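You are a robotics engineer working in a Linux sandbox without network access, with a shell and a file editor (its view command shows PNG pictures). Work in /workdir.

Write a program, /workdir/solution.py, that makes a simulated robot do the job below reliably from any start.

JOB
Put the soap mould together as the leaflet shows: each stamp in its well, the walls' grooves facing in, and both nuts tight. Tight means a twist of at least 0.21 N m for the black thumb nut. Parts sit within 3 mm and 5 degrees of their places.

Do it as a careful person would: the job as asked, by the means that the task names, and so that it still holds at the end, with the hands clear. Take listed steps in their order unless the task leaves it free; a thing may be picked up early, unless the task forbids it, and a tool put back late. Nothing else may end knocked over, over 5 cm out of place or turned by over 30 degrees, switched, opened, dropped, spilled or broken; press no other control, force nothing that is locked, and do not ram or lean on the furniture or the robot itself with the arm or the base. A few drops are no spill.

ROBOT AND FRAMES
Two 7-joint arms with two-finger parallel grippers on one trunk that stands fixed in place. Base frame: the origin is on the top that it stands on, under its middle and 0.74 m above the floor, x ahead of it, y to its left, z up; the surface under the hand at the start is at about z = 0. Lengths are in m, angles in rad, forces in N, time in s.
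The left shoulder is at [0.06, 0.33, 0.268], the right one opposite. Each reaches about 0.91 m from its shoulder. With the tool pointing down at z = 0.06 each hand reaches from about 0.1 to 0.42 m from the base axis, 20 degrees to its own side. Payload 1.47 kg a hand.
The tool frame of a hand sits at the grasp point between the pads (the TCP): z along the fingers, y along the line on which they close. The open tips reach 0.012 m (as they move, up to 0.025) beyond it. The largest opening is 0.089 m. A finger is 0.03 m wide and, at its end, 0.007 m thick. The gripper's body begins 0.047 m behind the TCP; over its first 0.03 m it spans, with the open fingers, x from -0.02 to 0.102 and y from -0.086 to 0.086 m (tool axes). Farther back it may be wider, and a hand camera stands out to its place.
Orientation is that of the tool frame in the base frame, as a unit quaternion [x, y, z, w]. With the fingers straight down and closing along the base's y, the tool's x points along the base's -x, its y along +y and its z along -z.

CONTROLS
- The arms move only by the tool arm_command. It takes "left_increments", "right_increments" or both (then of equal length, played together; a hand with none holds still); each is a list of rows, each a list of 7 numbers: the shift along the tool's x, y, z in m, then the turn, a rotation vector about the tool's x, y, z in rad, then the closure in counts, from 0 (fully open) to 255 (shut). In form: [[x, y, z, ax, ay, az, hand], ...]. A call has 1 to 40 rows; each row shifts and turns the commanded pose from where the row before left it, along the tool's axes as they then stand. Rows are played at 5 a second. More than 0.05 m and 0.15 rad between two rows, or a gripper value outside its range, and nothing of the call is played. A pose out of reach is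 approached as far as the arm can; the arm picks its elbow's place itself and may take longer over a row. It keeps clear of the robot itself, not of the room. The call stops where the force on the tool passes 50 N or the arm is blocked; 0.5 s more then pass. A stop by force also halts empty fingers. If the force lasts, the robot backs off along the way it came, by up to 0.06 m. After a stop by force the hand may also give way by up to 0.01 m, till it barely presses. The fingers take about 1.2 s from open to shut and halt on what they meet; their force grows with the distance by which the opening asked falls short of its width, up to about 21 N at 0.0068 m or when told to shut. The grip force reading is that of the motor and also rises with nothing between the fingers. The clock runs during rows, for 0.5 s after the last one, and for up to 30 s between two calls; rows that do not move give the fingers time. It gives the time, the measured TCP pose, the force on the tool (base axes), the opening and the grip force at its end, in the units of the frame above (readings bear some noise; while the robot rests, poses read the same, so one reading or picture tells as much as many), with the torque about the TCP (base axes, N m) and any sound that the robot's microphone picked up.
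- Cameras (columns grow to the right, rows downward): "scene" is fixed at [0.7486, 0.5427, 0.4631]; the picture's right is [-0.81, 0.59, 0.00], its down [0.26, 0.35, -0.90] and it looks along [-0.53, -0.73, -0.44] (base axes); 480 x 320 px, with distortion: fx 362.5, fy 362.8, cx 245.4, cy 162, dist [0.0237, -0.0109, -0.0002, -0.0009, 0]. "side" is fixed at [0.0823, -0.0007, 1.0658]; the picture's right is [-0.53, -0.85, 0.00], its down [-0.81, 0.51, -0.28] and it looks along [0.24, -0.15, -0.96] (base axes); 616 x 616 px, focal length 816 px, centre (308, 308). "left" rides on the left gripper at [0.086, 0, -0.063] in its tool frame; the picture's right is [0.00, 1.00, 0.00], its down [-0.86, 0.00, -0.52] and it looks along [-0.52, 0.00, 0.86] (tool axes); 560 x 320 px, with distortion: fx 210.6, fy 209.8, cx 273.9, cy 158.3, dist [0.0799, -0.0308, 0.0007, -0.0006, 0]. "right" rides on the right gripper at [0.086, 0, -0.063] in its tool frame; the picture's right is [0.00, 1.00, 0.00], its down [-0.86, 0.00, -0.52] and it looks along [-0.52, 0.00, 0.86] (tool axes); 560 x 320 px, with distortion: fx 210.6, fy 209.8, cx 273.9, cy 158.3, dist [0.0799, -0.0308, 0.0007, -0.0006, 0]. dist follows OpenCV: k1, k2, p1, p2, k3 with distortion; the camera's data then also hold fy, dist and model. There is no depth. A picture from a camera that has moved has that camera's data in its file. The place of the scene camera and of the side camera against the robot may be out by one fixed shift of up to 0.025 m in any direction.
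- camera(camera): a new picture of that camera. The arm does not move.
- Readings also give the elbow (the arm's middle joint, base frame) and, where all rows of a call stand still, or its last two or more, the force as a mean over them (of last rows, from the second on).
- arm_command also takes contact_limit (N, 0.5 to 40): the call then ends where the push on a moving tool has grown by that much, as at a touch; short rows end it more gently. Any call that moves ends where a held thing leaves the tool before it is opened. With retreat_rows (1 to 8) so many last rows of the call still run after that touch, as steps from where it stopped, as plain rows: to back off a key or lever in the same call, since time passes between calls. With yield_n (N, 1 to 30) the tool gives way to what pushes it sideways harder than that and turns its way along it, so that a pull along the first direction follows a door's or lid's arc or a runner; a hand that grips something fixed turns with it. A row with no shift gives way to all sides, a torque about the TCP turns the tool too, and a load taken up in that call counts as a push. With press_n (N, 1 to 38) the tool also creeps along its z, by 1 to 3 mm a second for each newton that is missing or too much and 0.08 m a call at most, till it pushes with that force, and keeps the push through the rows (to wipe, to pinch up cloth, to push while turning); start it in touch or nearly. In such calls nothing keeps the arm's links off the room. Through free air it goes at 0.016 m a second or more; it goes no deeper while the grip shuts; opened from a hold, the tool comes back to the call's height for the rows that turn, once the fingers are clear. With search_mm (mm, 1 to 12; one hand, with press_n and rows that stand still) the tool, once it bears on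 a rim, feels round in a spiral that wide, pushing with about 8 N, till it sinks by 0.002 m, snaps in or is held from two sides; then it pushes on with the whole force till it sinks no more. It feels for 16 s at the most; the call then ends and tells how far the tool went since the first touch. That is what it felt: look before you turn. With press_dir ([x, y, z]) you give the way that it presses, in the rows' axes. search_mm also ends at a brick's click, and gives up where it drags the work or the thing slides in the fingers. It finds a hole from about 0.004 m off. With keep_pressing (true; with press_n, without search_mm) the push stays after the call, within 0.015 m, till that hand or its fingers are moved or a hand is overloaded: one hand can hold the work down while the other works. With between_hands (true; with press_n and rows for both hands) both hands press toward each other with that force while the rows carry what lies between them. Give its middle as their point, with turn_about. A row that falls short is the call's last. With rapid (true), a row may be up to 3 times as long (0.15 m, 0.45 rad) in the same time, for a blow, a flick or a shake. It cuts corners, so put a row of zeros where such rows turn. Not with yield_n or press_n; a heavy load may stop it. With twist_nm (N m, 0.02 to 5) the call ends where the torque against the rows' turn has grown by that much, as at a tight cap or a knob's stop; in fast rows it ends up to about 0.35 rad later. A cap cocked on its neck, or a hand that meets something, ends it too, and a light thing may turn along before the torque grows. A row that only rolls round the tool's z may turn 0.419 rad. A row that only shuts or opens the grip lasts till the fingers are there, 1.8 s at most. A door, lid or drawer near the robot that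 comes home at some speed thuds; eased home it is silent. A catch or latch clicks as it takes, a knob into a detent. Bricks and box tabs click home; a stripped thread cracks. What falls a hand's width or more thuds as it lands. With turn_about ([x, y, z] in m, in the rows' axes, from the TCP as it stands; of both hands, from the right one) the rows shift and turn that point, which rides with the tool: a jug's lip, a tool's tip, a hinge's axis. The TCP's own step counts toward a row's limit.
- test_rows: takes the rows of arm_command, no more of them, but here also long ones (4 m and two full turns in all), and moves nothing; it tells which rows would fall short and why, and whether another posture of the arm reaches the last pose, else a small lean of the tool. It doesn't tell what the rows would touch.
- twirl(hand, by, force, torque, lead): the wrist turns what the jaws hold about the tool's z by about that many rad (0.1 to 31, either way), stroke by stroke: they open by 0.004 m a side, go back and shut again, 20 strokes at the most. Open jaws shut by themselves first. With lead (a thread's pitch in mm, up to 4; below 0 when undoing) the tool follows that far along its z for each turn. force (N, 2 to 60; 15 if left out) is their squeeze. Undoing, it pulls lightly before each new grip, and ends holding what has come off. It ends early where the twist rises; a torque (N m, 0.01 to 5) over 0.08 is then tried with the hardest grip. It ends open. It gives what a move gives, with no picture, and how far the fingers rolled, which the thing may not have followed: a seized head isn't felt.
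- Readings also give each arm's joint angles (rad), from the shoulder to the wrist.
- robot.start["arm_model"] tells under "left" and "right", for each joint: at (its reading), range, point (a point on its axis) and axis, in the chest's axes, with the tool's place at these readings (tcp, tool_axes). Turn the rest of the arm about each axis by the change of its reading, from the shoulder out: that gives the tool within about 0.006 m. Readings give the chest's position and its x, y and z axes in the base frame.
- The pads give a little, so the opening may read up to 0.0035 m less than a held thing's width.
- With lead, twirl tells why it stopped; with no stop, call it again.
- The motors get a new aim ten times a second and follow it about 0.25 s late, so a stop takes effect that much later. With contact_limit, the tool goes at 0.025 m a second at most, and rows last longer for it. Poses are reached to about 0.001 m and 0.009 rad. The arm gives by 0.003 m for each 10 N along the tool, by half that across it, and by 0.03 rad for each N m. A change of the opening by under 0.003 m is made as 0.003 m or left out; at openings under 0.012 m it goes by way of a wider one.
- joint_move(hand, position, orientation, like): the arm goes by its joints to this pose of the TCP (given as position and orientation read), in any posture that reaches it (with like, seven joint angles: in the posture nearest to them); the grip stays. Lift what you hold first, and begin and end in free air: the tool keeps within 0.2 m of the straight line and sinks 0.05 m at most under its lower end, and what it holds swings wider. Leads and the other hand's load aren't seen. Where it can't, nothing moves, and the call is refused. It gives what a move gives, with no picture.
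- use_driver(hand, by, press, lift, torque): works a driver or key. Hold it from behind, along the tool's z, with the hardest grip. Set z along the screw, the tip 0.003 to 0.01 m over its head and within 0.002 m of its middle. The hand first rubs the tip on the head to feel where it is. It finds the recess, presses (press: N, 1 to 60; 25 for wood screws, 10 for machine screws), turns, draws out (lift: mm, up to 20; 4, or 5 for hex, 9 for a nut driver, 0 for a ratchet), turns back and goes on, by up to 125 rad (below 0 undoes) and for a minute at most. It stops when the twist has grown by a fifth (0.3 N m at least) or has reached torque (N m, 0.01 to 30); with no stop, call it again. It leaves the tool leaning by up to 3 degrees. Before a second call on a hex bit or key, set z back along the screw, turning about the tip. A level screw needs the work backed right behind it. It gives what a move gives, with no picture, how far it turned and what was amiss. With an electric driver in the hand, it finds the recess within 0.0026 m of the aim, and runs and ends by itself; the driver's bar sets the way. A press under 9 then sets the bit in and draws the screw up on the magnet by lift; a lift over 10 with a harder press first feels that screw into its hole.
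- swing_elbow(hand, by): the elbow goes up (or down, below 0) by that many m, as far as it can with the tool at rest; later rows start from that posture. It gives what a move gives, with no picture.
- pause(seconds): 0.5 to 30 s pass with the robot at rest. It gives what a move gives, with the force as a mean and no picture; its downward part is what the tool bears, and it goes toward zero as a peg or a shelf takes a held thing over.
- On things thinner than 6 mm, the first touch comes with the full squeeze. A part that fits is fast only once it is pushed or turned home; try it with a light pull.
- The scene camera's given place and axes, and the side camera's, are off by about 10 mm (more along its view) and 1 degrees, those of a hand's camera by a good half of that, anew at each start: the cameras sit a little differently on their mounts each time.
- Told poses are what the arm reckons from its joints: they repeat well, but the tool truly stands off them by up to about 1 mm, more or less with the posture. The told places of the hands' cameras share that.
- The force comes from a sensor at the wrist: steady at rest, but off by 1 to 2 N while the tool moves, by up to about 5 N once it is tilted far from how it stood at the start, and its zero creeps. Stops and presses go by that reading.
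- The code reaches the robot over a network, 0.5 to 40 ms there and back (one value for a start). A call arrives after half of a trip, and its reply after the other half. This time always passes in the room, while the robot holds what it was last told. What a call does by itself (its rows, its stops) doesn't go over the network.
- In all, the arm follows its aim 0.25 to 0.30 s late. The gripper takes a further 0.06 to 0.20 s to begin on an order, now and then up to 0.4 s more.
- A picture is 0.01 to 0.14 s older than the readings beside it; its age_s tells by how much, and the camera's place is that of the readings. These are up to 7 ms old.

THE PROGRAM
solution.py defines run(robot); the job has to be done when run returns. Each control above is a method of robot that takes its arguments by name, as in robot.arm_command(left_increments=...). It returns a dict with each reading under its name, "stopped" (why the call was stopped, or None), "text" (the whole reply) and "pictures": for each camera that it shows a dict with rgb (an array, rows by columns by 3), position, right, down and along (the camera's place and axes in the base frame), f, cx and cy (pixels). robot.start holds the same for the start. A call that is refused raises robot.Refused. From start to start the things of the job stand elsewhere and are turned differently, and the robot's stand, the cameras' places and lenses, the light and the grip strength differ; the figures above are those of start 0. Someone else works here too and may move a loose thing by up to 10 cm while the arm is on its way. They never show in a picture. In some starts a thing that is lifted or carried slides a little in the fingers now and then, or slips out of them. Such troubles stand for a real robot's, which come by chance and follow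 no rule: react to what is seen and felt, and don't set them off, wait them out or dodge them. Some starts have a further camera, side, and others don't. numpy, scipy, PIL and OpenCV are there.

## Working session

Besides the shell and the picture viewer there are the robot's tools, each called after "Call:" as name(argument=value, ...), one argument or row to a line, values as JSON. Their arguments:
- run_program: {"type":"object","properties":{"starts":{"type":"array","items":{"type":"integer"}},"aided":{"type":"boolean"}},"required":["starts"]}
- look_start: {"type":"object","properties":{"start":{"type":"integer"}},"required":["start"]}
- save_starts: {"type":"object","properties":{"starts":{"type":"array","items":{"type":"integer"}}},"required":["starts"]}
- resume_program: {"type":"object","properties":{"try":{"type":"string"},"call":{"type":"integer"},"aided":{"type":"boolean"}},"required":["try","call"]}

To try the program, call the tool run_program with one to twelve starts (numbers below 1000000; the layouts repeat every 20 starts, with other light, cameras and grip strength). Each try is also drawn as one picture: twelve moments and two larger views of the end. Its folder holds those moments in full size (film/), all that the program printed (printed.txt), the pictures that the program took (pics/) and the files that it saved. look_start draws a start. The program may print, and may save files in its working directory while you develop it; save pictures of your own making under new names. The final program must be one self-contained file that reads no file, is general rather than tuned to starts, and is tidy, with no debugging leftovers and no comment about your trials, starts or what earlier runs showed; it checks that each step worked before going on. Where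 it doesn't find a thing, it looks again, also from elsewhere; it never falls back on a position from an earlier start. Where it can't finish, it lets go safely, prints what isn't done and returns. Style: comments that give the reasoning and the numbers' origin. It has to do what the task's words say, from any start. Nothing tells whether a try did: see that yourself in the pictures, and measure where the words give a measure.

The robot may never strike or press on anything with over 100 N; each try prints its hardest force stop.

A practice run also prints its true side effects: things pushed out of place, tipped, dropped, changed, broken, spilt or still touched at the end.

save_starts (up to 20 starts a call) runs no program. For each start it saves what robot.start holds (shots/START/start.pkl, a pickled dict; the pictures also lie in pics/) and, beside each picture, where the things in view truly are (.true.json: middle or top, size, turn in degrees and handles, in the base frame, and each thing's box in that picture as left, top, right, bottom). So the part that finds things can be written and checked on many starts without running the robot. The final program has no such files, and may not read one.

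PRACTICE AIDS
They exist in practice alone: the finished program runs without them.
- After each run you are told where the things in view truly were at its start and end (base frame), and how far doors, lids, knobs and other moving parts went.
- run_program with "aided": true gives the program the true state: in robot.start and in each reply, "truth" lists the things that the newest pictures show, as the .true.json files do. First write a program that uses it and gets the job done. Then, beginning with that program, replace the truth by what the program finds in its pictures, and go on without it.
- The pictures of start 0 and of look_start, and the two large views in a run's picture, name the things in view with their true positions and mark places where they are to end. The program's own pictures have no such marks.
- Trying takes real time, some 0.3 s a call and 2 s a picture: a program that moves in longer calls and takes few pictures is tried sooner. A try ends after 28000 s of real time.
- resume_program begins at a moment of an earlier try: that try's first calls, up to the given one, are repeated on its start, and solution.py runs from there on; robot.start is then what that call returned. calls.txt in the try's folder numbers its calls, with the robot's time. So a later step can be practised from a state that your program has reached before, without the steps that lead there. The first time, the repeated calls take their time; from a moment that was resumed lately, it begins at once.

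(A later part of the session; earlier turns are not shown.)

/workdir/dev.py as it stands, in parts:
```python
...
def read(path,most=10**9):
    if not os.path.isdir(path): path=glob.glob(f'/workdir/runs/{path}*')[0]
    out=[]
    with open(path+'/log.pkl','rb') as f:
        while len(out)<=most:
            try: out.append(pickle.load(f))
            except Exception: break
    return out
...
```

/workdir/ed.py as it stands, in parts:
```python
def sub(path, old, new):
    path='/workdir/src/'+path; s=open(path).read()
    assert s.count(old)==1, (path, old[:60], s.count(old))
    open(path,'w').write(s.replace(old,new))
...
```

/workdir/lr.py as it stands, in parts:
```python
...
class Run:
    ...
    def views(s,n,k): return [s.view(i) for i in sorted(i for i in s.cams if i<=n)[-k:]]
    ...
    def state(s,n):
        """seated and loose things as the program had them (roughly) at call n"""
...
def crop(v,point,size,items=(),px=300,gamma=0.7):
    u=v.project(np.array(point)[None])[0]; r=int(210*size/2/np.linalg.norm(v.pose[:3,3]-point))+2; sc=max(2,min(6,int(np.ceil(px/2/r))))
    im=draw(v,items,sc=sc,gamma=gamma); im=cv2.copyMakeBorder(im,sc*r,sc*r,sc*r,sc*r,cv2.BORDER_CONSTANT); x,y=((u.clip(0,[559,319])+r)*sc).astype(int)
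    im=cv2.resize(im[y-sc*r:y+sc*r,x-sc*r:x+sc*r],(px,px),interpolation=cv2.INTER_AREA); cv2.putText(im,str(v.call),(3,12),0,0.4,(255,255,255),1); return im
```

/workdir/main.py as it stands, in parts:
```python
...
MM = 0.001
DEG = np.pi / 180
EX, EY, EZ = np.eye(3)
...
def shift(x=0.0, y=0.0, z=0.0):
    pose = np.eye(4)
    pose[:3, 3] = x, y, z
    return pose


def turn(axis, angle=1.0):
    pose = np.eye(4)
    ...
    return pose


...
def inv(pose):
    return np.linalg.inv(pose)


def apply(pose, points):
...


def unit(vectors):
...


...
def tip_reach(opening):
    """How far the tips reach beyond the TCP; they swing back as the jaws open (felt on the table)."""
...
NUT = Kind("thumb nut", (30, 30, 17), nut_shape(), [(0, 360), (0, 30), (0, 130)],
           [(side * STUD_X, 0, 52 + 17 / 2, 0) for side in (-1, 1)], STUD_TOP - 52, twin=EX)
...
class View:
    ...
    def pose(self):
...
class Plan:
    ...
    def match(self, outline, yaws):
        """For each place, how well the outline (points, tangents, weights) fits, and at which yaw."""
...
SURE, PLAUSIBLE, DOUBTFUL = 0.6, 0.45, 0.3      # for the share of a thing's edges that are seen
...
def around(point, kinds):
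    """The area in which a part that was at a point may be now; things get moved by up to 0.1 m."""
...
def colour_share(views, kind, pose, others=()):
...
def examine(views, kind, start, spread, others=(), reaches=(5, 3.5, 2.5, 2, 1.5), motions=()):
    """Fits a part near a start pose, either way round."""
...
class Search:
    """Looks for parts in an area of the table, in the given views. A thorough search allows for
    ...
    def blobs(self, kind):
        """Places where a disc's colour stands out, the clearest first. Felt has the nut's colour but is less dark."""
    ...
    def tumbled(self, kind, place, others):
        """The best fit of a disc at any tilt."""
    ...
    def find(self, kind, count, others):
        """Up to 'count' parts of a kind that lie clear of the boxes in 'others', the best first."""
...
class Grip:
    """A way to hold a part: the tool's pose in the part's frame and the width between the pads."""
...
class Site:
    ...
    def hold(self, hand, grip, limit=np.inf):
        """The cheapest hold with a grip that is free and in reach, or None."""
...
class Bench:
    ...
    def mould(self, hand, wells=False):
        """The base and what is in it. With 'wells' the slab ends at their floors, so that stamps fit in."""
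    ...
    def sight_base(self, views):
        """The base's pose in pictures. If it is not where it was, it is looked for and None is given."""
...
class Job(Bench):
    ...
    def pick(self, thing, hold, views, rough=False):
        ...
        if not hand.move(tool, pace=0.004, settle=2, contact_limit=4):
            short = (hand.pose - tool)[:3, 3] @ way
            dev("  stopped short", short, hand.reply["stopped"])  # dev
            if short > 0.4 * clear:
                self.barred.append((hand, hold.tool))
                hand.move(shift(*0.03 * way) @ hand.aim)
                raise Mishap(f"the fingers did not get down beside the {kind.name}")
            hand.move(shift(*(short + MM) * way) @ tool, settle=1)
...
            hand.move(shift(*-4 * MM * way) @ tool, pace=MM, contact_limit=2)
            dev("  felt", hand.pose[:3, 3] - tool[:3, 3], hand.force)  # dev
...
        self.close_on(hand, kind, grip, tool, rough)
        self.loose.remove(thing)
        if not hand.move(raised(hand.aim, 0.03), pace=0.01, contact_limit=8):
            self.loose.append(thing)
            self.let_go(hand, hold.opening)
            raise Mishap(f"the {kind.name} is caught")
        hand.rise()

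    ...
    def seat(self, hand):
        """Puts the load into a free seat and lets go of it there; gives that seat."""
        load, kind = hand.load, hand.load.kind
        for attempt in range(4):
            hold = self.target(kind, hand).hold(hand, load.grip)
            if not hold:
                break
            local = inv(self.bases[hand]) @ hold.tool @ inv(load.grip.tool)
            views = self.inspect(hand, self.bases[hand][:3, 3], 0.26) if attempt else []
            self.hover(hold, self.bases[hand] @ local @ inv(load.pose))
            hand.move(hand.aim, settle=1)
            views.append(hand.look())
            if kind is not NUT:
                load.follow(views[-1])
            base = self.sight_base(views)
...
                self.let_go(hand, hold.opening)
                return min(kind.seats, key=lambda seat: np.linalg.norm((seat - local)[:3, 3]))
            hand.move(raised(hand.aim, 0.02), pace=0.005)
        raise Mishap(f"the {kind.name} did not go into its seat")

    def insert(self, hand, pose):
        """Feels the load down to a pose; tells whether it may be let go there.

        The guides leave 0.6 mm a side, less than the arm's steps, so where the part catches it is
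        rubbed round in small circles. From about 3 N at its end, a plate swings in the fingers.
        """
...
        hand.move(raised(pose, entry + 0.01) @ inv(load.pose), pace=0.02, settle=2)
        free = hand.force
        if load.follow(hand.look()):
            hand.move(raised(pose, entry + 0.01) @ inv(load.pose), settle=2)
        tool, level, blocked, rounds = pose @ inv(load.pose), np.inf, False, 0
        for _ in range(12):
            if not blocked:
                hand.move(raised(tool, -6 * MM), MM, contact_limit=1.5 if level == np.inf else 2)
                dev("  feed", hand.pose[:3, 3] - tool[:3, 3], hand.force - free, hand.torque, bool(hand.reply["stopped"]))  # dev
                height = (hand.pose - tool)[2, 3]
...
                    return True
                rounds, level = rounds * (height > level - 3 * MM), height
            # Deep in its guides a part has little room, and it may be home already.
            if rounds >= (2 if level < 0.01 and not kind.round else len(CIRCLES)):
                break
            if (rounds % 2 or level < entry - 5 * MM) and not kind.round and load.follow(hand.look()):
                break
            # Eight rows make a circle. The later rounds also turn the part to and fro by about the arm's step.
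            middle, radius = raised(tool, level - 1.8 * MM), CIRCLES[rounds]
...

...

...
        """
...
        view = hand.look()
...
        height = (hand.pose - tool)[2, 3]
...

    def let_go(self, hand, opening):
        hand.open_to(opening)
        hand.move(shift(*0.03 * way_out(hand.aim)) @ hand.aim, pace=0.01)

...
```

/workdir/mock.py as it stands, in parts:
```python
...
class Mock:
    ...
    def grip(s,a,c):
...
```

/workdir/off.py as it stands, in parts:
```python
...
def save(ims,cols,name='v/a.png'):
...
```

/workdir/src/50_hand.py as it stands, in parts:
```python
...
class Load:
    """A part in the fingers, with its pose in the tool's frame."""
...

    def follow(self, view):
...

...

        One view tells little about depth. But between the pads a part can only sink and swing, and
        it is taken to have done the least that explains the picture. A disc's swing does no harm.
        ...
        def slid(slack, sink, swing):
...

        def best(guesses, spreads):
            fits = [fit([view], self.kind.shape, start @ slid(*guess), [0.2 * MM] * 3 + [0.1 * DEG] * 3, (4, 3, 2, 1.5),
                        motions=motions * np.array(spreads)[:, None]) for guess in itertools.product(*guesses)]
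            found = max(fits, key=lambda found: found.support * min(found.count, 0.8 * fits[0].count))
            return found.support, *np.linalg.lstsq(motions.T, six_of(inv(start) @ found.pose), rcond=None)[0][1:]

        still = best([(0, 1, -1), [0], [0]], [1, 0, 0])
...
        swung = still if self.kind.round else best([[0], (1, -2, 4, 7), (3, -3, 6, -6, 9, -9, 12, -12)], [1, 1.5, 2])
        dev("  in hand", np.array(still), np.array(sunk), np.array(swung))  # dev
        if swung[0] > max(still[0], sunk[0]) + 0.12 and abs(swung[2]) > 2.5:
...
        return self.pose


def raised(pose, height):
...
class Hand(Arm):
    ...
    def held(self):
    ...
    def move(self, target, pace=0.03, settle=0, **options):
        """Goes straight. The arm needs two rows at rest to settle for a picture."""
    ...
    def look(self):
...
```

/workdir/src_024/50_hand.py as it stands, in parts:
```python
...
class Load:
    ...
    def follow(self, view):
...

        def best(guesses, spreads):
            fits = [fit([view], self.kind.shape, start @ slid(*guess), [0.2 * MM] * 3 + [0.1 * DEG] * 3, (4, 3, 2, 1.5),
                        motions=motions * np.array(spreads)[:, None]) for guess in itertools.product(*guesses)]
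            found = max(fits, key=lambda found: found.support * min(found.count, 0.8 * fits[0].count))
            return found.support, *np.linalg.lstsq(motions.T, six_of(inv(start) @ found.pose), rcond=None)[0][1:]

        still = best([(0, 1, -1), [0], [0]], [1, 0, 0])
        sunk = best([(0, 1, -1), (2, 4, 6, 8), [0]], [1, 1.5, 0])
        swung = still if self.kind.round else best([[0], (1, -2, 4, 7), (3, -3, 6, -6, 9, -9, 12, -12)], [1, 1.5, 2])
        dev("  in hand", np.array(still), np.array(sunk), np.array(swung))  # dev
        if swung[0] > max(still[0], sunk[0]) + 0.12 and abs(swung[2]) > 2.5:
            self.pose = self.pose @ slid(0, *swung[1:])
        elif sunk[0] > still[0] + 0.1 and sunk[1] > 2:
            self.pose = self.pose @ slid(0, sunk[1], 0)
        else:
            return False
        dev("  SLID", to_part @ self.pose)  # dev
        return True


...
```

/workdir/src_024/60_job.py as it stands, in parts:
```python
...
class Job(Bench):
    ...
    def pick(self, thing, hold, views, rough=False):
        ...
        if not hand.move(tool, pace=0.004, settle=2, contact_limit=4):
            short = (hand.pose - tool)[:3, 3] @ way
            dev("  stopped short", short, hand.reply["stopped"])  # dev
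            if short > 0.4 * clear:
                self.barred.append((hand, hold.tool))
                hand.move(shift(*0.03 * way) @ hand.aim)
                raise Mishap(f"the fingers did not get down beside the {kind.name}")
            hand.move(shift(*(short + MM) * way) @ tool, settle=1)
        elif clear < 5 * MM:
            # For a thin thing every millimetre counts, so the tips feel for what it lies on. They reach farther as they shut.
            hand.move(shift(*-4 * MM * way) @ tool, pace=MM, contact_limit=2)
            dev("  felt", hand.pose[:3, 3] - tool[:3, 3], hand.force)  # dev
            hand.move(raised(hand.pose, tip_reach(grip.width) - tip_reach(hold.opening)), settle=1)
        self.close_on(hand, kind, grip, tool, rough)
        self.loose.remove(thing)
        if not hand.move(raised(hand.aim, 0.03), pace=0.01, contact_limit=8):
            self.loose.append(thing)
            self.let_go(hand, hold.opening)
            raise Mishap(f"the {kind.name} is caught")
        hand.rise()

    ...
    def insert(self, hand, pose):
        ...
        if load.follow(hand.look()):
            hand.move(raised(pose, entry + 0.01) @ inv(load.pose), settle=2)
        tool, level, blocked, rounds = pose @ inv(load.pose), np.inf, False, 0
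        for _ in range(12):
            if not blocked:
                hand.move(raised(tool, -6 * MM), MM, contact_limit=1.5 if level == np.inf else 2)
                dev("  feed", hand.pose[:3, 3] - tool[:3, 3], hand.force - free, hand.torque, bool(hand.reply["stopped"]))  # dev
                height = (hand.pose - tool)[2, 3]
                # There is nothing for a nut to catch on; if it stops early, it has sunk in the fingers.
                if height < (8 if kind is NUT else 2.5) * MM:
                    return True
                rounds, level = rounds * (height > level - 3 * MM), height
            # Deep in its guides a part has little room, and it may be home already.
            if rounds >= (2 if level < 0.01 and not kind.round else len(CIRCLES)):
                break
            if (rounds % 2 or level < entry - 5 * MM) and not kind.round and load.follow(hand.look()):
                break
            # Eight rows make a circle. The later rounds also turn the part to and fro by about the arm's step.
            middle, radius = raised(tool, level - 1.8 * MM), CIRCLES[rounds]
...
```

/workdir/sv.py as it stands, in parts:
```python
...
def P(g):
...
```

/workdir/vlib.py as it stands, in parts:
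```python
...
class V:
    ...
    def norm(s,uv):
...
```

Call:
resume_program(
  try="024_start175",
  call=975,
  aided=true,
)

```text
start 175: the program ran to its end; ended at 1664 s after 55 calls; force stops 0; side effects: none; picture: runs/026_start175/film.png
truly, at the start (base frame, m): soap mould base middle [0.328, -0.01, 0.047], turned -13.0 degrees; long wall middle [0.23, 0.295, 0.028], turned 90.0 degrees; short wall middle [0.386, 0.359, 0.028], turned 90.0 degrees; cross divider middle [0.438, 0.362, 0.028], turned -90.0 degrees; long wall middle [0.282, 0.295, 0.028], turned 90.0 degrees; short wall middle [0.468, 0.343, 0.028], turned 98.0 degrees; cross divider middle [0.438, 0.228, 0.028], turned -90.0 degrees; long divider middle [0.334, 0.295, 0.028], turned -90.0 degrees; lavender stamp middle [0.334, -0.438, 0.007], turned 137.0 degrees; lavender stamp middle [0.309, -0.221, 0.015], turned 60.0 degrees; pine stamp middle [0.379, -0.193, 0.015], turned 107.0 degrees; pine stamp middle [0.379, -0.286, 0.015], turned -90.0 degrees; honey stamp middle [0.514, -0.29, 0.012], turned -178.0 degrees; honey stamp middle [0.451, -0.286, 0.015], turned -90.0 degrees; clamp bar middle [0.35, -0.349, 0.022], turned 0.0 degrees; black thumb nut middle [0.253, -0.437, 0.009], turned -44.0 degrees
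truly, at the end (base frame, m): soap mould base middle [0.327, -0.011, 0.047], turned -12.0 degrees; long wall middle [0.315, -0.066, 0.053], turned -12.0 degrees; short wall middle [0.42, -0.03, 0.053], turned 78.0 degrees; cross divider middle [0.296, -0.004, 0.053], turned 78.0 degrees; long wall middle [0.338, 0.045, 0.053], turned 168.0 degrees; short wall middle [0.233, 0.008, 0.053], turned -102.0 degrees; cross divider middle [0.356, -0.017, 0.053], turned -101.0 degrees; long divider middle [0.326, -0.011, 0.053], turned -12.0 degrees; lavender stamp middle [0.271, 0.028, 0.035], turned -86.0 degrees; pine stamp middle [0.332, 0.015, 0.035], turned 125.0 degrees; honey stamp middle [0.392, 0.003, 0.035], turned 169.0 degrees; clamp bar middle [0.327, -0.011, 0.079], turned -12.0 degrees; black thumb nut middle [0.212, 0.056, 0.042], turned -86.0 degrees; black thumb nut middle [0.456, -0.038, 0.094], turned -166.0 degrees; wall board middle [0.34, 0.295, 0.01], turned -90.0 degrees; purple towel middle [0.311, 0.518, 0.028], its own corners [[0.277, 0.557, 0.035], [0.249, 0.487, 0.063], [0.4, 0.462, 0.046], [0.402, 0.582, 0.017]], 19% lying open
probe 0 0 x -0.2 y 0.0 z 0.1 open 0.0287 F -0.2 -0.4 0.3 
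probe -1 0 x -3.0 y -0.7 z -0.5 open 0.029 F -0.7 -1.2 -1.3 
probe -2 0 x -3.1 y -0.4 z 1.3 open 0.0287 F -1.6 -1.4 -0.4 
probe -3 0 x -3.3 y -0.4 z -0.6 open 0.0287 F 0.0 -0.6 0.3 
probe -4 0 x -4.6 y -0.3 z -0.7 open 0.0287 F -0.2 -0.9 -0.5 
probe -5 0 x -5.9 y 0.1 z -0.6 open 0.0287 F -0.2 -0.9 -1.1 
probe -6 0 x -7.3 y -0.1 z -0.7 open 0.0287 F -0.3 0.9 -0.4 
probe -7 0 x -7.8 y -0.0 z -0.4 open 0.0287 F -0.0 -0.4 -0.5 
probe 1 0 x 0.6 y -0.4 z 0.2 open 0.0287 F -0.1 -0.5 0.1 
probe 2 0 x 1.5 y 0.0 z 0.1 open 0.0287 F -0.1 -0.6 0.0 
probe 3 0 x 2.6 y 0.1 z -0.8 open 0.0287 F 0.7 -0.7 -0.9 
probe -2 2 x -2.5 y 1.9 z 0.2 open 0.0287 F 0.1 -0.6 0.2 
probe -2 -2 x -2.4 y -1.9 z 0.2 open 0.0287 F -0.1 -0.5 0.1 
probe -2 3 x -2.9 y 2.9 z 0.2 open 0.0287 F -0.0 -0.4 0.1 
probe -2 -3 x -2.8 y -3.2 z 0.0 open 0.0287 F -0.3 -0.5 0.1 
probe -2 0 x -2.4 y -0.2 z 0.1 open 0.0287 F -0.1 -0.5 0.1 
open x -2.4 y -0.2 z 0.1 open 0.0385 F -0.1 -0.5 -0.2 
up x -3.1 y -0.1 z 30.5 open 0.0385 F -0.0 -0.5 -0.3
```

View /workdir/v/a.png

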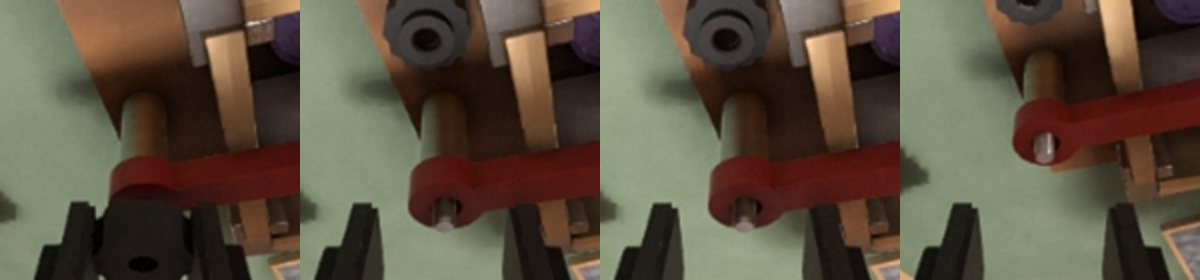

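```bash
cd /workdir; export OMP_NUM_THREADS=1 OPENBLAS_NUM_THREADS=1; cp main.py solution.py
cat > e1.py <<'E'
from ed import *
sub('50_hand.py','''    def follow(self, view):
        """Corrects the pose if a picture shows that the part has slid; tells whether it has.

        One view tells''','''    def follow(self, view):
        """Corrects the pose if a picture shows that the part has slid; tells whether it has."""
        before, self.pose = self.pose, self.seen_in(view)
        return self.pose is not before

    def seen_in(self, view):
        """The pose that a picture shows; unless that clearly differs, the one that is known.

        One view tells''')
sub('50_hand.py','''        sunk = best([(0, 1, -1), (2, 4, 6, 8), [0]], [1, 1.5, 0])
''','''        sunk = best([(0, 1, -1), (2, 4, 6, 8) + (-2, -4) * (self.kind is NUT), [0]], [1, 1.5, 0])
''')
sub('50_hand.py','''            self.pose = self.pose @ slid(0, *swung[1:])
        elif sunk[0] > still[0] + 0.1 and sunk[1] > 2:
            self.pose = self.pose @ slid(0, sunk[1], 0)
        else:
            return False
        dev("  SLID", to_part @ self.pose)  # dev
        return True
''','''            return self.pose @ slid(0, *swung[1:])
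        if sunk[0] > still[0] + 0.1 and (sunk[0] > PLAUSIBLE if self.kind is NUT else sunk[1] > 2):
            return self.pose @ slid(0, sunk[1], 0)
        return self.pose
''')
sub('60_job.py','''            load.follow(views[-1])
            base = self.sight_base(views)
            if base is not None and self.insert(hand, base @ local):
''','''            if kind is not NUT:
                load.follow(views[-1])
            base = self.sight_base(views)
            if base is not None and (self.set_on_stud if kind is NUT else self.insert)(hand, base @ local):
''')
sub('60_job.py','''        load, kind = hand.load, hand.load.kind
        entry = 0 if kind is NUT else kind.entry
        hand.move(raised(pose, entry''','''        load, kind, entry = hand.load, hand.load.kind, hand.load.kind.entry
        hand.move(raised(pose, entry''')
sub('60_job.py','''                # There is nothing for a nut to catch on; if it stops early, it has sunk in the fingers.
                if height < (8 if kind is NUT else 2.5) * MM:
''','''                if height < 2.5 * MM:
''')
sub('60_job.py','''    def let_go(self, hand, opening):
''','''    def set_on_stud(self, hand, pose):
        """Feels a nut down onto its stud; tells whether it may be let go there.

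        The thread takes it from 2 mm off, but as the fingers shut, its flutes may roll it along them by
        up to 4 mm. In a picture that looks just like sinking in the fingers; the touch tells which it is.
        """
        tool = pose @ inv(hand.load.pose)
        hand.move(raised(tool, 0.014), pace=0.02, settle=2)
        view = hand.look()
        known, seen = (apply(view.tool, held[:3, 3]) for held in (hand.load.pose, hand.load.seen_in(view)))
        sight, sunk = seen - view.pose[:3, 3], known[2] - seen[2]
        hand.move(raised(tool, -6 * MM), MM, contact_limit=1.5)
        height = (hand.pose - tool)[2, 3]
        rolled = (sunk - np.clip(sunk, 0, height * (height > 1.5 * MM))) * sight / sight[2] * [1, 1, 0]
        dev("  on stud", hand.pose[:3, 3] - tool[:3, 3], hand.force, sunk, rolled)  # dev
        if MM < np.linalg.norm(rolled) < 5 * MM:
            hand.move(shift(*-rolled) @ raised(hand.aim, MM), settle=1)
            hand.move(shift(*-rolled) @ raised(tool, -6 * MM), MM, contact_limit=1.5)
            dev("  on stud", hand.pose[:3, 3] - tool[:3, 3], hand.force)  # dev
        return height < 0.01

    def let_go(self, hand, opening):
''')
sub('60_job.py','''        elif clear < 5 * MM:
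            # For a thin thing every millimetre counts, so the tips feel for what it lies on. They reach farther as they shut.
            hand.move(shift(*-4 * MM * way) @ tool, pace=MM, contact_limit=2)
            dev("  felt", hand.pose[:3, 3] - tool[:3, 3], hand.force)  # dev
            hand.move(raised(hand.pose, tip_reach(grip.width) - tip_reach(hold.opening)), settle=1)
''','''        if min(clear, kind.width + kind.height - grip.width) < 5 * MM:
            # The rounded tips ride over a thin thing unless they graze what it lies on, so they feel for
            # that. They reach farther as they shut.
            hand.move(shift(*-4 * MM * way) @ tool, pace=MM, contact_limit=2)
            dev("  felt", hand.pose[:3, 3] - tool[:3, 3], hand.force)  # dev
            hand.move(raised(hand.pose, tip_reach(grip.width) - tip_reach(hold.opening) - 0.8 * MM), settle=1)
''')
E
python e1.py; sh build.sh
cat > t43.py <<'E'
from lr import *
import glob,os
for d in sorted(glob.glob('/workdir/runs/02[34]_*')):
    run=os.path.basename(d); L=open(d+'/dev.txt').read().splitlines(); R=None; g=None
    for i,l in enumerate(L):
        m=re.match(r'\d+ direct thumb nut (\w+) '+pat,l)
        if m: g=m.group(1),P(m.groups()[1:]); n0=None; continue
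        if g and re.match(r'\d+   in hand',l): n0=int(l.split()[0])
        if g and n0 and re.match(r'\d+   feed',l):
            R=R or Run(run); v=R.views(n0,1)[0]
            load=Load(NUT,Grip(g[1]@shift(z=tip_reach(NUT.width)),NUT.width,0,True),inv(g[1]))
            said=[]; main.dev=lambda *a: said.append(a)
            seen=load.seen_in(v); k,s=(apply(v.tool,h[:3,3]) for h in (load.pose,seen)); sight=s-v.pose[:3,3]
            print(run,n0,np.round(said[0][1][:2],2),np.round(said[0][2][:2],2),'sunk %.1f rolled %.1f'%((k[2]-s[2])*1000,(k[2]-s[2])*1000*np.linalg.norm(sight[:2])/-sight[2]),l.split(']')[0][-16:],flush=True); g=None
E
python t43.py
```

```text
023_start141 698 [0.79 0.25] [0.78 0.32] sunk 0.0 rolled 0.0 ed [-0.0 0.9 0.0
023_start141 786 [0.55 0.18] [0.56 0.27] sunk 0.0 rolled 0.0 d [-0.2 0.6 -0.6
023_start142 674 [ 0.64 -0.1 ] [ 0.64 -0.38] sunk 0.0 rolled 0.0  [-0.2 -0.2 -0.3
023_start142 763 [ 0.62 -0.16] [ 0.63 -0.3 ] sunk 0.0 rolled 0.0 d [0.2 -0.4 -0.0
023_start143 813 [ 0.66 -0.52] [ 0.69 -0.66] sunk 0.0 rolled 0.0 d [0.1 -0.0 -0.4
023_start143 902 [ 0.57 -0.34] [ 0.58 -0.49] sunk 0.0 rolled 0.0 d [0.3 -0.2 -0.6
023_start144 661 [0.53 0.06] [ 0.54 -0.79] sunk 0.0 rolled 0.0 d [-0.3 0.2 -0.5
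023_start144 750 [ 0.54 -0.22] [ 0.55 -0.52] sunk 0.0 rolled 0.0 ed [0.4 -0.4 0.3
023_start145 662 [0.57 0.04] [ 0.57 -0.01] sunk 0.0 rolled 0.0 ed [0.2 0.2 -0.2
023_start145 758 [0.69 0.  ] [ 0.69 -0.  ] sunk 0.0 rolled 0.0 d [-0.5 0.3 -0.0
023_start148 639 [0.65 0.06] [0.66 0.1 ] sunk 0.0 rolled 0.0 d [-0.2 0.0 -0.6
023_start148 728 [ 0.53 -0.37] [ 0.54 -0.73] sunk 0.0 rolled 0.0 ed [0.0 0.1 -1.1
023_start149 690 [ 0.68 -0.19] [ 0.69 -0.26] sunk 0.0 rolled 0.0 d [-0.1 0.0 -0.5
023_start149 779 [ 0.46 -0.35] [ 0.48 -0.59] sunk 0.0 rolled 0.0 d [0.0 -0.5 -0.8
023_start150 669 [ 0.68 -0.08] [ 0.68 -0.08] sunk 0.0 rolled 0.0 ed [0.1 0.7 -0.0
023_start150 758 [ 0.54 -0.43] [ 0.56 -0.61] sunk 0.0 rolled 0.0 d [-0.6 0.1 -0.5
023_start157 643 [ 0.57 -0.2 ] [ 0.58 -0.28] sunk 0.0 rolled 0.0  [-0.1 -0.2 -0.1
023_start157 734 [ 0.21 -0.22] [ 0.52 -2.74] sunk -2.7 rolled -3.0  [-0.6 -0.7 -3.1
023_start159 702 [0.53 0.3 ] [0.56 0.46] sunk 0.0 rolled 0.0 eed [0.6 0.2 2.9
023_start159 793 [0.53 0.  ] [ 0.54 -0.01] sunk 0.0 rolled 0.0  [-0.1 -0.3 -0.4
024_start166 865 [ 0.54 -0.05] [ 0.54 -0.18] sunk 0.0 rolled 0.0 ed [0.1 0.1 -0.9
024_start166 954 [0.52 0.  ] [ 0.52 -0.04] sunk 0.0 rolled 0.0 d [-0.0 0.0 -0.6
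024_start171 960 [0.46 0.26] [0.51 1.52] sunk 0.0 rolled 0.0 d [-0.2 0.2 -0.8
024_start171 1049 [0.77 0.04] [0.76 0.04] sunk 0.0 rolled 0.0 d [0.2 -0.2 -0.8
024_start172 1075 [ 0.72 -0.19] [ 0.73 -0.25] sunk 0.0 rolled 0.0 ed [0.1 0.2 -0.5
024_start173 988 [ 0.66 -0.34] [ 0.68 -0.46] sunk 0.0 rolled 0.0  [-0.1 -0.2 -0.4
024_start173 1077 [ 0.53 -0.06] [ 0.54 -0.18] sunk 0.0 rolled 0.0 d [0.1 -0.2 -0.4
024_start174 738 [ 0.7  -0.08] [ 0.7  -0.13] sunk 0.0 rolled 0.0 ed [0.0 0.0 -0.3
024_start174 1036 [ 0.5  -0.29] [ 0.53 -0.51] sunk 0.0 rolled 0.0 d [0.2 -0.4 -0.8
024_start175 885 [ 0.7  -0.07] [ 0.7  -0.15] sunk 0.0 rolled 0.0 ed [0.4 -0.1 2.3
024_start175 974 [0.62 0.84] [0.7  1.17] sunk 0.0 rolled 0.0 ed [0.2 0.1 -0.2
024_start176 937 [ 0.34 -0.22] [ 0.59 -4.76] sunk -4.8 rolled -1.8 ed [0.5 0.3 -0.7
024_start176 1026 [ 0.65 -0.47] [ 0.67 -0.6 ] sunk 0.0 rolled 0.0  [-0.5 -0.3 -0.7
024_start178 676 [ 0.82 -0.18] [0.54 0.43] sunk 0.0 rolled 0.0 eed [0.0 0.2 0.0
024_start178 765 [0.49 0.45] [ 0.54 -1.99] sunk 0.0 rolled 0.0  [-0.5 -0.3 -0.2
```

```bash
cd /workdir; export OMP_NUM_THREADS=1 OPENBLAS_NUM_THREADS=1; sed -n '/^72[0-9] /p;/^73[0-9] /p' runs/023_start157/dev.txt | cut -c1-170; cat > e1.py <<'E'
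from ed import *
sub('50_hand.py','''        if sunk[0] > still[0] + 0.1 and (sunk[0] > PLAUSIBLE if self.kind is NUT else sunk[1] > 2):
''','''        if sunk[0] > max(still[0] - 0.03, PLAUSIBLE) if self.kind is NUT else sunk[0] > still[0] + 0.1 and sunk[1] > 2:
''')
sub('60_job.py','''        sight, sunk = seen - view.pose[:3, 3], known[2] - seen[2]
''','''        sight, sunk = unit(seen - view.pose[:3, 3]), known[2] - seen[2]
''')
sub('60_job.py','''        rolled = (sunk - np.clip(sunk, 0, height * (height > 1.5 * MM))) * sight / sight[2] * [1, 1, 0]
''','''        unexplained = sunk - np.median([sunk, 0, height * (abs(height) > 1.5 * MM)])
        rolled = unexplained * sight / sight[2] * [1, 1, 0]
''')
sub('60_job.py','''        if MM < np.linalg.norm(rolled) < 5 * MM:
''','''        # A pixel covers 0.6 mm there.
        if 0.8 * MM / abs(sight[2]) < np.linalg.norm(rolled) < 5 * MM:
''')
E
python e1.py; sh build.sh; cp main.py solution.py; echo "024_start175 972" > replay.txt
```

```text
722   last look [0.1 0.9 -0.4]m 0.74 106.32
722   measure thumb nut <338.0 -260.3 9.1|r1.0 p-0.0 y-96.6> 0.76 -> <337.8 -260.2 8.5|r0.0 p-0.0 y-96.6> 0.74
724   last look [0.2 0.1 0.2]m 0.67 124.33
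724   measure thumb nut <338.1 -260.4 9.1|r1.3 p-0.0 y-120.2> 0.73 -> <337.9 -260.0 8.6|r0.0 p-0.0 y-120.2> 0.71
727   shut 0.0288 [0.74 0.21 -0.08] [-0.06 0.10 0.02]
732   in hand [0.30 -0.90 0.01] [0.28 8.47 -0.00] [0.30 -0.90 0.01]
732   base <0.3 -0.6 -0.0|r0.0 p-0.0 y-0.1> 0.76 148.20 0.76
734   in hand [0.30 -0.75 0.00] [0.28 8.12 -0.00] [0.30 -0.75 0.00]
735   feed [-0.6 -0.7 -3.1]m [0.11 -1.16 -0.59] [-0.08 0.06 0.02] True
```

```bash
cd /workdir; echo "024_start175 975" > replay.txt; echo 4 > inject.txt
```

```text
(no output)
```

Call:
resume_program(
  try="024_start175",
  call=975,
  aided=true,
)

```text
start 175: the program ran to its end; ended at 1930 s after 69 calls; force stops 0; side effects: none; picture: runs/027_start175/film.png
truly, at the start (base frame, m): soap mould base middle [0.328, -0.01, 0.047], turned -13.0 degrees; long wall middle [0.23, 0.295, 0.028], turned 90.0 degrees; short wall middle [0.386, 0.359, 0.028], turned 90.0 degrees; cross divider middle [0.438, 0.362, 0.028], turned -90.0 degrees; long wall middle [0.282, 0.295, 0.028], turned 90.0 degrees; short wall middle [0.468, 0.343, 0.028], turned 98.0 degrees; cross divider middle [0.438, 0.228, 0.028], turned -90.0 degrees; long divider middle [0.334, 0.295, 0.028], turned -90.0 degrees; lavender stamp middle [0.334, -0.438, 0.007], turned 137.0 degrees; lavender stamp middle [0.309, -0.221, 0.015], turned 60.0 degrees; pine stamp middle [0.379, -0.193, 0.015], turned 107.0 degrees; pine stamp middle [0.379, -0.286, 0.015], turned -90.0 degrees; honey stamp middle [0.514, -0.29, 0.012], turned -178.0 degrees; honey stamp middle [0.451, -0.286, 0.015], turned -90.0 degrees; clamp bar middle [0.35, -0.349, 0.022], turned 0.0 degrees; black thumb nut middle [0.253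, -0.437, 0.009], turned -44.0 degrees
truly, at the end (base frame, m): soap mould base middle [0.328, -0.009, 0.047], turned -13.0 degrees; long wall middle [0.315, -0.065, 0.053], turned -12.0 degrees; short wall middle [0.421, -0.03, 0.053], turned 77.0 degrees; cross divider middle [0.297, -0.002, 0.053], turned 77.0 degrees; long wall middle [0.34, 0.046, 0.053], turned 167.0 degrees; short wall middle [0.234, 0.012, 0.053], turned -102.0 degrees; cross divider middle [0.358, -0.016, 0.053], turned -102.0 degrees; long divider middle [0.328, -0.009, 0.053], turned -13.0 degrees; lavender stamp middle [0.273, 0.03, 0.035], turned -85.0 degrees; lavender stamp middle [0.261, -0.022, 0.035], turned -5.0 degrees; pine stamp middle [0.333, 0.017, 0.035], turned 124.0 degrees; pine stamp middle [0.322, -0.035, 0.035], turned -83.0 degrees; honey stamp middle [0.394, 0.003, 0.035], turned 167.0 degrees; honey stamp middle [0.383, -0.048, 0.035], turned 120.0 degrees; clamp bar middle [0.329, -0.009, 0.079], turned -13.0 degrees; black thumb nut middle [0.199, 0.02, 0.094], turned 40.0 degrees
Trying again: the lavender stamp slipped out of the fingers.
Trying again: the pine stamp slipped out of the fingers.
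Trying again: the honey stamp is no longer where it was.
Trying again: the honey stamp slipped out of the fingers.
Trying again: the honey stamp slipped out of the fingers.
Trying again: the short wall slipped out of the fingers.
Trying again: the short wall slipped out of the fingers.
The mould is together and both nuts are tight.
```

```bash
cd /workdir; rm -f inject.txt; tail -12 runs/027_start175/dev.txt | cut -c1-200
```

```text
956 direct thumb nut right <4.2 0.0 19.6|r180.0 p12.0 y-0.0> 0.0480 1.86 [-0.51 -0.21 0.00 2.93 0.01 0.63 0.01] 1.36
962   last look [-0.4 0.3 -0.2]m 0.83 101.80
962   measure thumb nut <253.0 -437.4 8.6|r1.6 p-0.0 y-141.7> 0.80 -> <252.8 -437.2 8.5|r0.0 p0.0 y-141.7> 0.79
964   last look [-0.0 -0.1 -0.1]m 0.73 121.94
964   measure thumb nut <253.0 -437.4 8.5|r1.3 p-0.0 y-122.3> 0.78 -> <252.8 -437.3 8.5|r0.0 p0.0 y-122.3> 0.77
967   shut 0.0290 [-0.64 0.29 0.29] [-0.06 -0.10 0.01]
972   base <-0.0 0.3 -0.0|r0.0 p-0.0 y0.2> 0.78 141.56 0.78
974   in hand [0.51 1.06 -0.00] [0.70 1.56 -0.00] [0.51 1.06 -0.00]
975   on stud [0.2 0.1 -0.2]m [-0.80 -0.30 0.30] 0.0016 [1.2 2.2 0.0]m
977   on stud [-1.1 -1.7 -0.5]m [-0.70 0.10 0.30]
1032   twirl 38.56 [0.4 0.9 -8.3]m [-0.28 -0.81 0.00] [0.72 -0.14 0.47 2.54 0.10 0.73 -0.89] the twist at the wrist rose to the torque asked for
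1043   check thumb nut <0.0 0.8 0.4|r1.2 p0.4 y0.0> 0.76 284.19
```

```bash
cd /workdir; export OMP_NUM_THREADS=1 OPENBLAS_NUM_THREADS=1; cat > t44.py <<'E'
from lr import *
R=Run('024_start172',1210); J=R.state(1150); h=R.H['right']
others=J.mould(h,wells=True)
f=dev.fmt
out=[]
for n,k in ((1042,2),(1146,2),(1158,4)):
    V=R.views(n,k)
    best=None
    for x in (273,276):
      for y in (-215,-218):
        for r in (90,-90):
            t=examine(V,NUT,shift(x*MM,y*MM,.0145)@turn(EX,r*DEG),[2*MM]*3+[4*DEG]*3,others,(3,2,1.5))
            if best is None or t.quality>best.quality: best=t
    print(n,'near truth',f(best.pose),round(best.quality,2),best.count,colour_share(V,NUT,best.pose,others))
    out+=[crop(v,best.place,0.08,[(NUT.shape,best.pose)],px=300) for v in V]
    S=Search(V,around(np.array([.274,-.228,.02]),[NUT]),thorough=True)
    print([f(p[:3,3]*1000) for p in S.blobs(NUT)[:8]])
    S.find(NUT,1,others); print([(f(t.pose),round(t.quality,2)) for t in sorted(S.found,key=lambda t:-t.quality)[:4]])
    t=S.tumbled(NUT,np.array([.275,-.219,.016]),others); print('tumbled',f(t.pose),t.quality)
save(out,4)
E
python t44.py; cat src/20_view.py | sed -n 60,150p
```

```text
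1042 near truth <271.5 -215.8 16.8|r-87.2 p-0.0 y-0.0> 0.56 55.617239202773 1.0
['[177.50 -255.50 16.00]', '[267.50 -96.50 44.00]', '[197.00 -248.00 44.00]', '[273.50 -102.50 60.00]', '[255.50 -80.00 16.00]', '[270.50 -221.00 16.00]', '[158.00 -258.50 16.00]', '[207.50 -243.50 60.00]']
[('<165.4 -255.2 16.0|r1.4 p-1.2 y-0.0>', np.float64(0.69)), ('<164.2 -255.7 14.7|r1.1 p-0.7 y-0.0>', np.float64(0.68)), ('<274.0 -221.4 23.8|r68.5 p-0.4 y0.1>', np.float64(0.53)), ('<280.1 -115.6 90.5|r91.5 p0.1 y130.2>', np.float64(0.43))]
tumbled <272.2 -216.8 26.2|r86.4 p-0.1 y-4.5> 0.5341056463973374
1146 near truth <275.6 -216.0 14.0|r-88.7 p-0.0 y0.4> 0.65 46.277977804601065 1.0
['[266.00 -98.00 44.00]', '[255.50 -77.00 16.00]', '[272.00 -104.00 60.00]', '[270.50 -221.00 16.00]', '[270.50 -167.00 16.00]', '[279.50 -114.50 86.00]', '[278.00 -170.00 44.00]', '[296.00 -191.00 86.00]']
[('<275.1 -94.5 92.2|r55.7 p0.3 y-89.6>', np.float64(0.6)), ('<315.5 -106.0 48.3|r30.1 p-3.6 y133.2>', np.float64(0.49)), ('<271.7 -220.0 19.8|r57.0 p-2.4 y176.2>', np.float64(0.49)), ('<266.6 -217.7 7.5|r-11.2 p2.3 y-0.2>', np.float64(0.49))]
tumbled <276.3 -216.9 18.1|r5.7 p-5.9 y178.1> 0.4842819918140324
1158 near truth <273.1 -216.1 17.7|r-87.2 p0.1 y-2.5> 0.44 177.6276946301577 1.0
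['[341.00 -99.50 60.00]', '[347.00 -95.00 44.00]', '[270.50 -101.00 60.00]', '[282.50 -83.00 86.00]', '[270.50 -221.00 16.00]', '[303.50 -74.00 16.00]', '[270.50 -95.00 44.00]', '[326.00 -87.50 86.00]']
[('<270.3 -219.0 18.4|r50.3 p-4.7 y128.5>', np.float64(0.45)), ('<254.4 -217.1 15.1|r-5.2 p-9.0 y0.5>', np.float64(0.44)), ('<265.2 -223.2 18.7|r0.7 p-13.3 y-0.0>', np.float64(0.44)), ('<348.3 -92.1 43.7|r64.5 p-1.7 y43.1>', np.float64(0.43))]
tumbled <272.5 -219.6 17.0|r27.2 p-7.8 y-138.4> 0.4660513732695052
        to_camera = np.float32(inv(self.pose))
        local = grid @ to_camera[:3, :3].T + to_camera[:3, 3]
        pixels = self.pixels(local)
        return self.sample(pixels), self.shows(pixels) & (local[..., 2] > 0.02)

    def edge_offsets(self, pixels, normals, reach):
        """For each pixel, how far along its normal the best edge lies, and how strong that is."""
        steps = np.arange(-reach - 1.0, reach + 1.01, 0.5)
        line = pixels[:, None] + steps[:, None] * normals[:, None]
        along = normals[:, None, ::-1] * [1, -1]
        profile = sum(self.sample(line + k * along) for k in (-1, 0, 1)) / 3
        slope = np.linalg.norm(profile[:, 2:] - profile[:, :-2], axis=2)
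        before, here, after = slope[:, :-2], slope[:, 1:-1], slope[:, 2:]
        steps = steps[2:-2]
        nearness = np.exp(-(steps / reach) ** 2)
        merit = np.sqrt(here) * nearness * ((here >= before) & (here > after))
        best = np.arange(len(pixels)), merit.argmax(1)
        curve = np.minimum(before[best] - 2 * here[best] + after[best], -1e-6)
        offsets = steps[best[1]] + np.clip(0.25 * (before[best] - after[best]) / curve, -0.25, 0.25)
        # Grain and contrast both grow with the root of the brightness, so shade does not matter.
        strength = here[best] / np.sqrt(profile.mean((1, 2)) + 10) * (merit[best] > 0)
        return offsets, strength


class Fit:
    """A pose found in pictures: 'support' is the share of the expected edges that are there."""

    def __init__(self, pose, support, count):
        self.pose, self.support, self.count = pose, support, count


def edge_terms(view, shape, pose, reach, others=()):
    """Compares a shape's visible edges with a picture.

    Gives the edge points, their offsets in pixels, their weights, the edges' strengths, and how
    the offsets change as the points shift in the shape's frame.
    """
    to_camera = inv(view.pose) @ pose
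    eye = inv(to_camera)[:3, 3]
    points, tangents, weights = shape.visible_edges(eye)
    local = apply(to_camera, points)
    pixels = view.pixels(local)
    keep = view.shows(pixels, reach + 2) & (local[:, 2] > 0.02)
    for box in others:
        keep[keep] = ~box.hides(apply(pose, points[keep]), view.pose[:3, 3])
    points, tangents, weights, local, pixels = (a[keep] for a in (points, tangents, weights, local, pixels))
    if not len(points):
        return points, weights, weights, weights, points
    rates = np.stack([view.pixels(local + 1e-5 * to_camera[:3, k]) - pixels for k in range(3)], -1) / 1e-5
    running = np.einsum("nij,nj->ni", rates, tangents)
    normals = unit(running)[:, ::-1] * [1, -1]
    offsets, strength = view.edge_offsets(pixels, normals, reach)
    # Points that crowd into one pixel tell no more than one would.
    weights = weights * np.minimum(1, np.linalg.norm(running, axis=1) * shape.spacing / 2)
    return points, offsets, weights, strength, np.einsum("ni,nij->nj", normals, rates)


def fit(views, shape, start, spread, reaches=(5, 3.5, 2.5, 2, 1.5), others=(), mount_of=None, motions=()):
    """Draws a shape onto its edges in the views, by Gauss-Newton steps with a shrinking search.

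    'spread' tells how far the pose may be from 'start' along and about the shape's axes, and
    'motions' are steps that it may have made besides. With 'mount_of', that hand's camera mount
    is fitted as well.
    """
    mount_spread = [8 * MM] * 3 + [1 * DEG] * 3     # "a good half" of 10 mm and 1 degree
    variance = np.diag(np.r_[spread, mount_spread] ** 2)
    variance[:6, :6] += sum(np.outer(motion, motion) for motion in motions)
    stiffness = np.linalg.inv(variance)
    pose, support, count = start, 0.0, 0.0
    for reach in reaches if views else ():
        rates, offsets, weights, strengths = [], [], [], []
        for view in views:
            points, offset, weight, strength, rate = edge_terms(view, shape, pose, reach, others)
            to_camera = inv(view.pose) @ pose
            seen_rate = rate @ to_camera[:3, :3].T * (view.hand is mount_of)
            rates.append(np.c_[rate, np.cross(points, rate),
                               -seen_rate, -np.cross(apply(to_camera, points), seen_rate)])
            offsets.append(offset), weights.append(weight), strengths.append(strength)
        rates, offsets, weights, strengths = map(np.concatenate, (rates, offsets, weights, strengths))
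        count = weights.sum()
        if count < 5:
            return Fit(start, 0.0, count)
        trust = strengths ** 2 / (strengths ** 2 + 0.4 ** 2)
        away = np.r_[six_of(inv(start) @ pose), six_of(mount_of.mount) if mount_of else np.zeros(6)]
        change = np.zeros(12)
        for _ in range(6):
            left = offsets - rates @ change
            weight = weights * trust / (1 + (left / (0.3 * reach)) ** 2)
            change = np.linalg.solve((rates.T * weight) @ rates + stiffness,
                                     (rates.T * weight) @ offsets - stiffness @ away)
        pose = pose @ step(change[:6])
```

View /workdir/v/a.png

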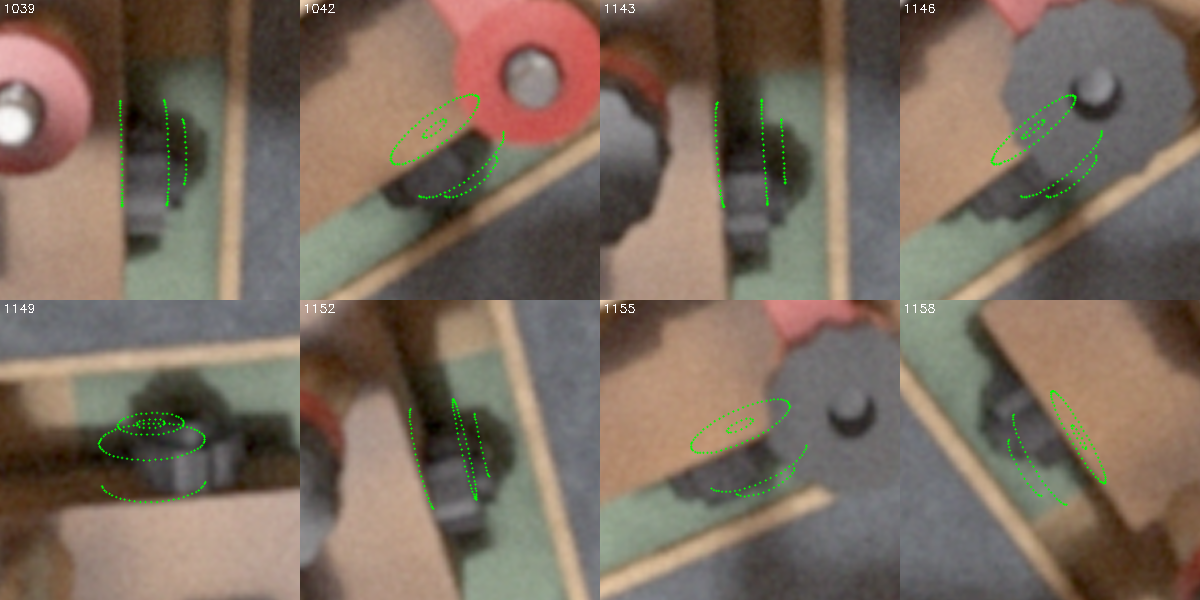

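```bash
cd /workdir; export OMP_NUM_THREADS=1 OPENBLAS_NUM_THREADS=1; sed -i 's/for x in (273,276)/for x in (260,263)/; s/np.array(\[.275,-.219,.016\])/np.array([.2705,-.221,.016])/' t44.py; python t44.py | grep -v "^\['"
```

```text
1042 near truth <263.3 -215.8 15.2|r-88.9 p0.0 y-1.5> 0.63 60.59183315132506 1.0
[('<165.4 -255.2 16.0|r1.4 p-1.2 y-0.0>', np.float64(0.69)), ('<164.2 -255.7 14.7|r1.1 p-0.7 y-0.0>', np.float64(0.68)), ('<274.0 -221.4 23.8|r68.5 p-0.4 y0.1>', np.float64(0.53)), ('<280.1 -115.6 90.5|r91.5 p0.1 y130.2>', np.float64(0.43))]
tumbled <274.0 -221.4 23.8|r68.5 p-0.4 y0.1> 0.5266200655934115
1146 near truth <263.4 -215.8 14.6|r-87.9 p0.0 y-0.6> 0.73 60.55723455519836 1.0
[('<275.1 -94.5 92.2|r55.7 p0.3 y-89.6>', np.float64(0.6)), ('<315.5 -106.0 48.3|r30.1 p-3.6 y133.2>', np.float64(0.49)), ('<271.7 -220.0 19.8|r57.0 p-2.4 y176.2>', np.float64(0.49)), ('<266.6 -217.7 7.5|r-11.2 p2.3 y-0.2>', np.float64(0.49))]
tumbled <271.7 -220.0 19.8|r57.0 p-2.4 y176.2> 0.48964182883836516
1158 near truth <262.8 -215.4 15.5|r-83.8 p-0.1 y1.4> 0.47 164.71769397280585 1.0
[('<270.3 -219.0 18.4|r50.3 p-4.7 y128.5>', np.float64(0.45)), ('<254.4 -217.1 15.1|r-5.2 p-9.0 y0.5>', np.float64(0.44)), ('<265.2 -223.2 18.7|r0.7 p-13.3 y-0.0>', np.float64(0.44)), ('<348.3 -92.1 43.7|r64.5 p-1.7 y43.1>', np.float64(0.43))]
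tumbled <270.3 -219.0 18.4|r50.3 p-4.7 y128.5> 0.447528421595302
```

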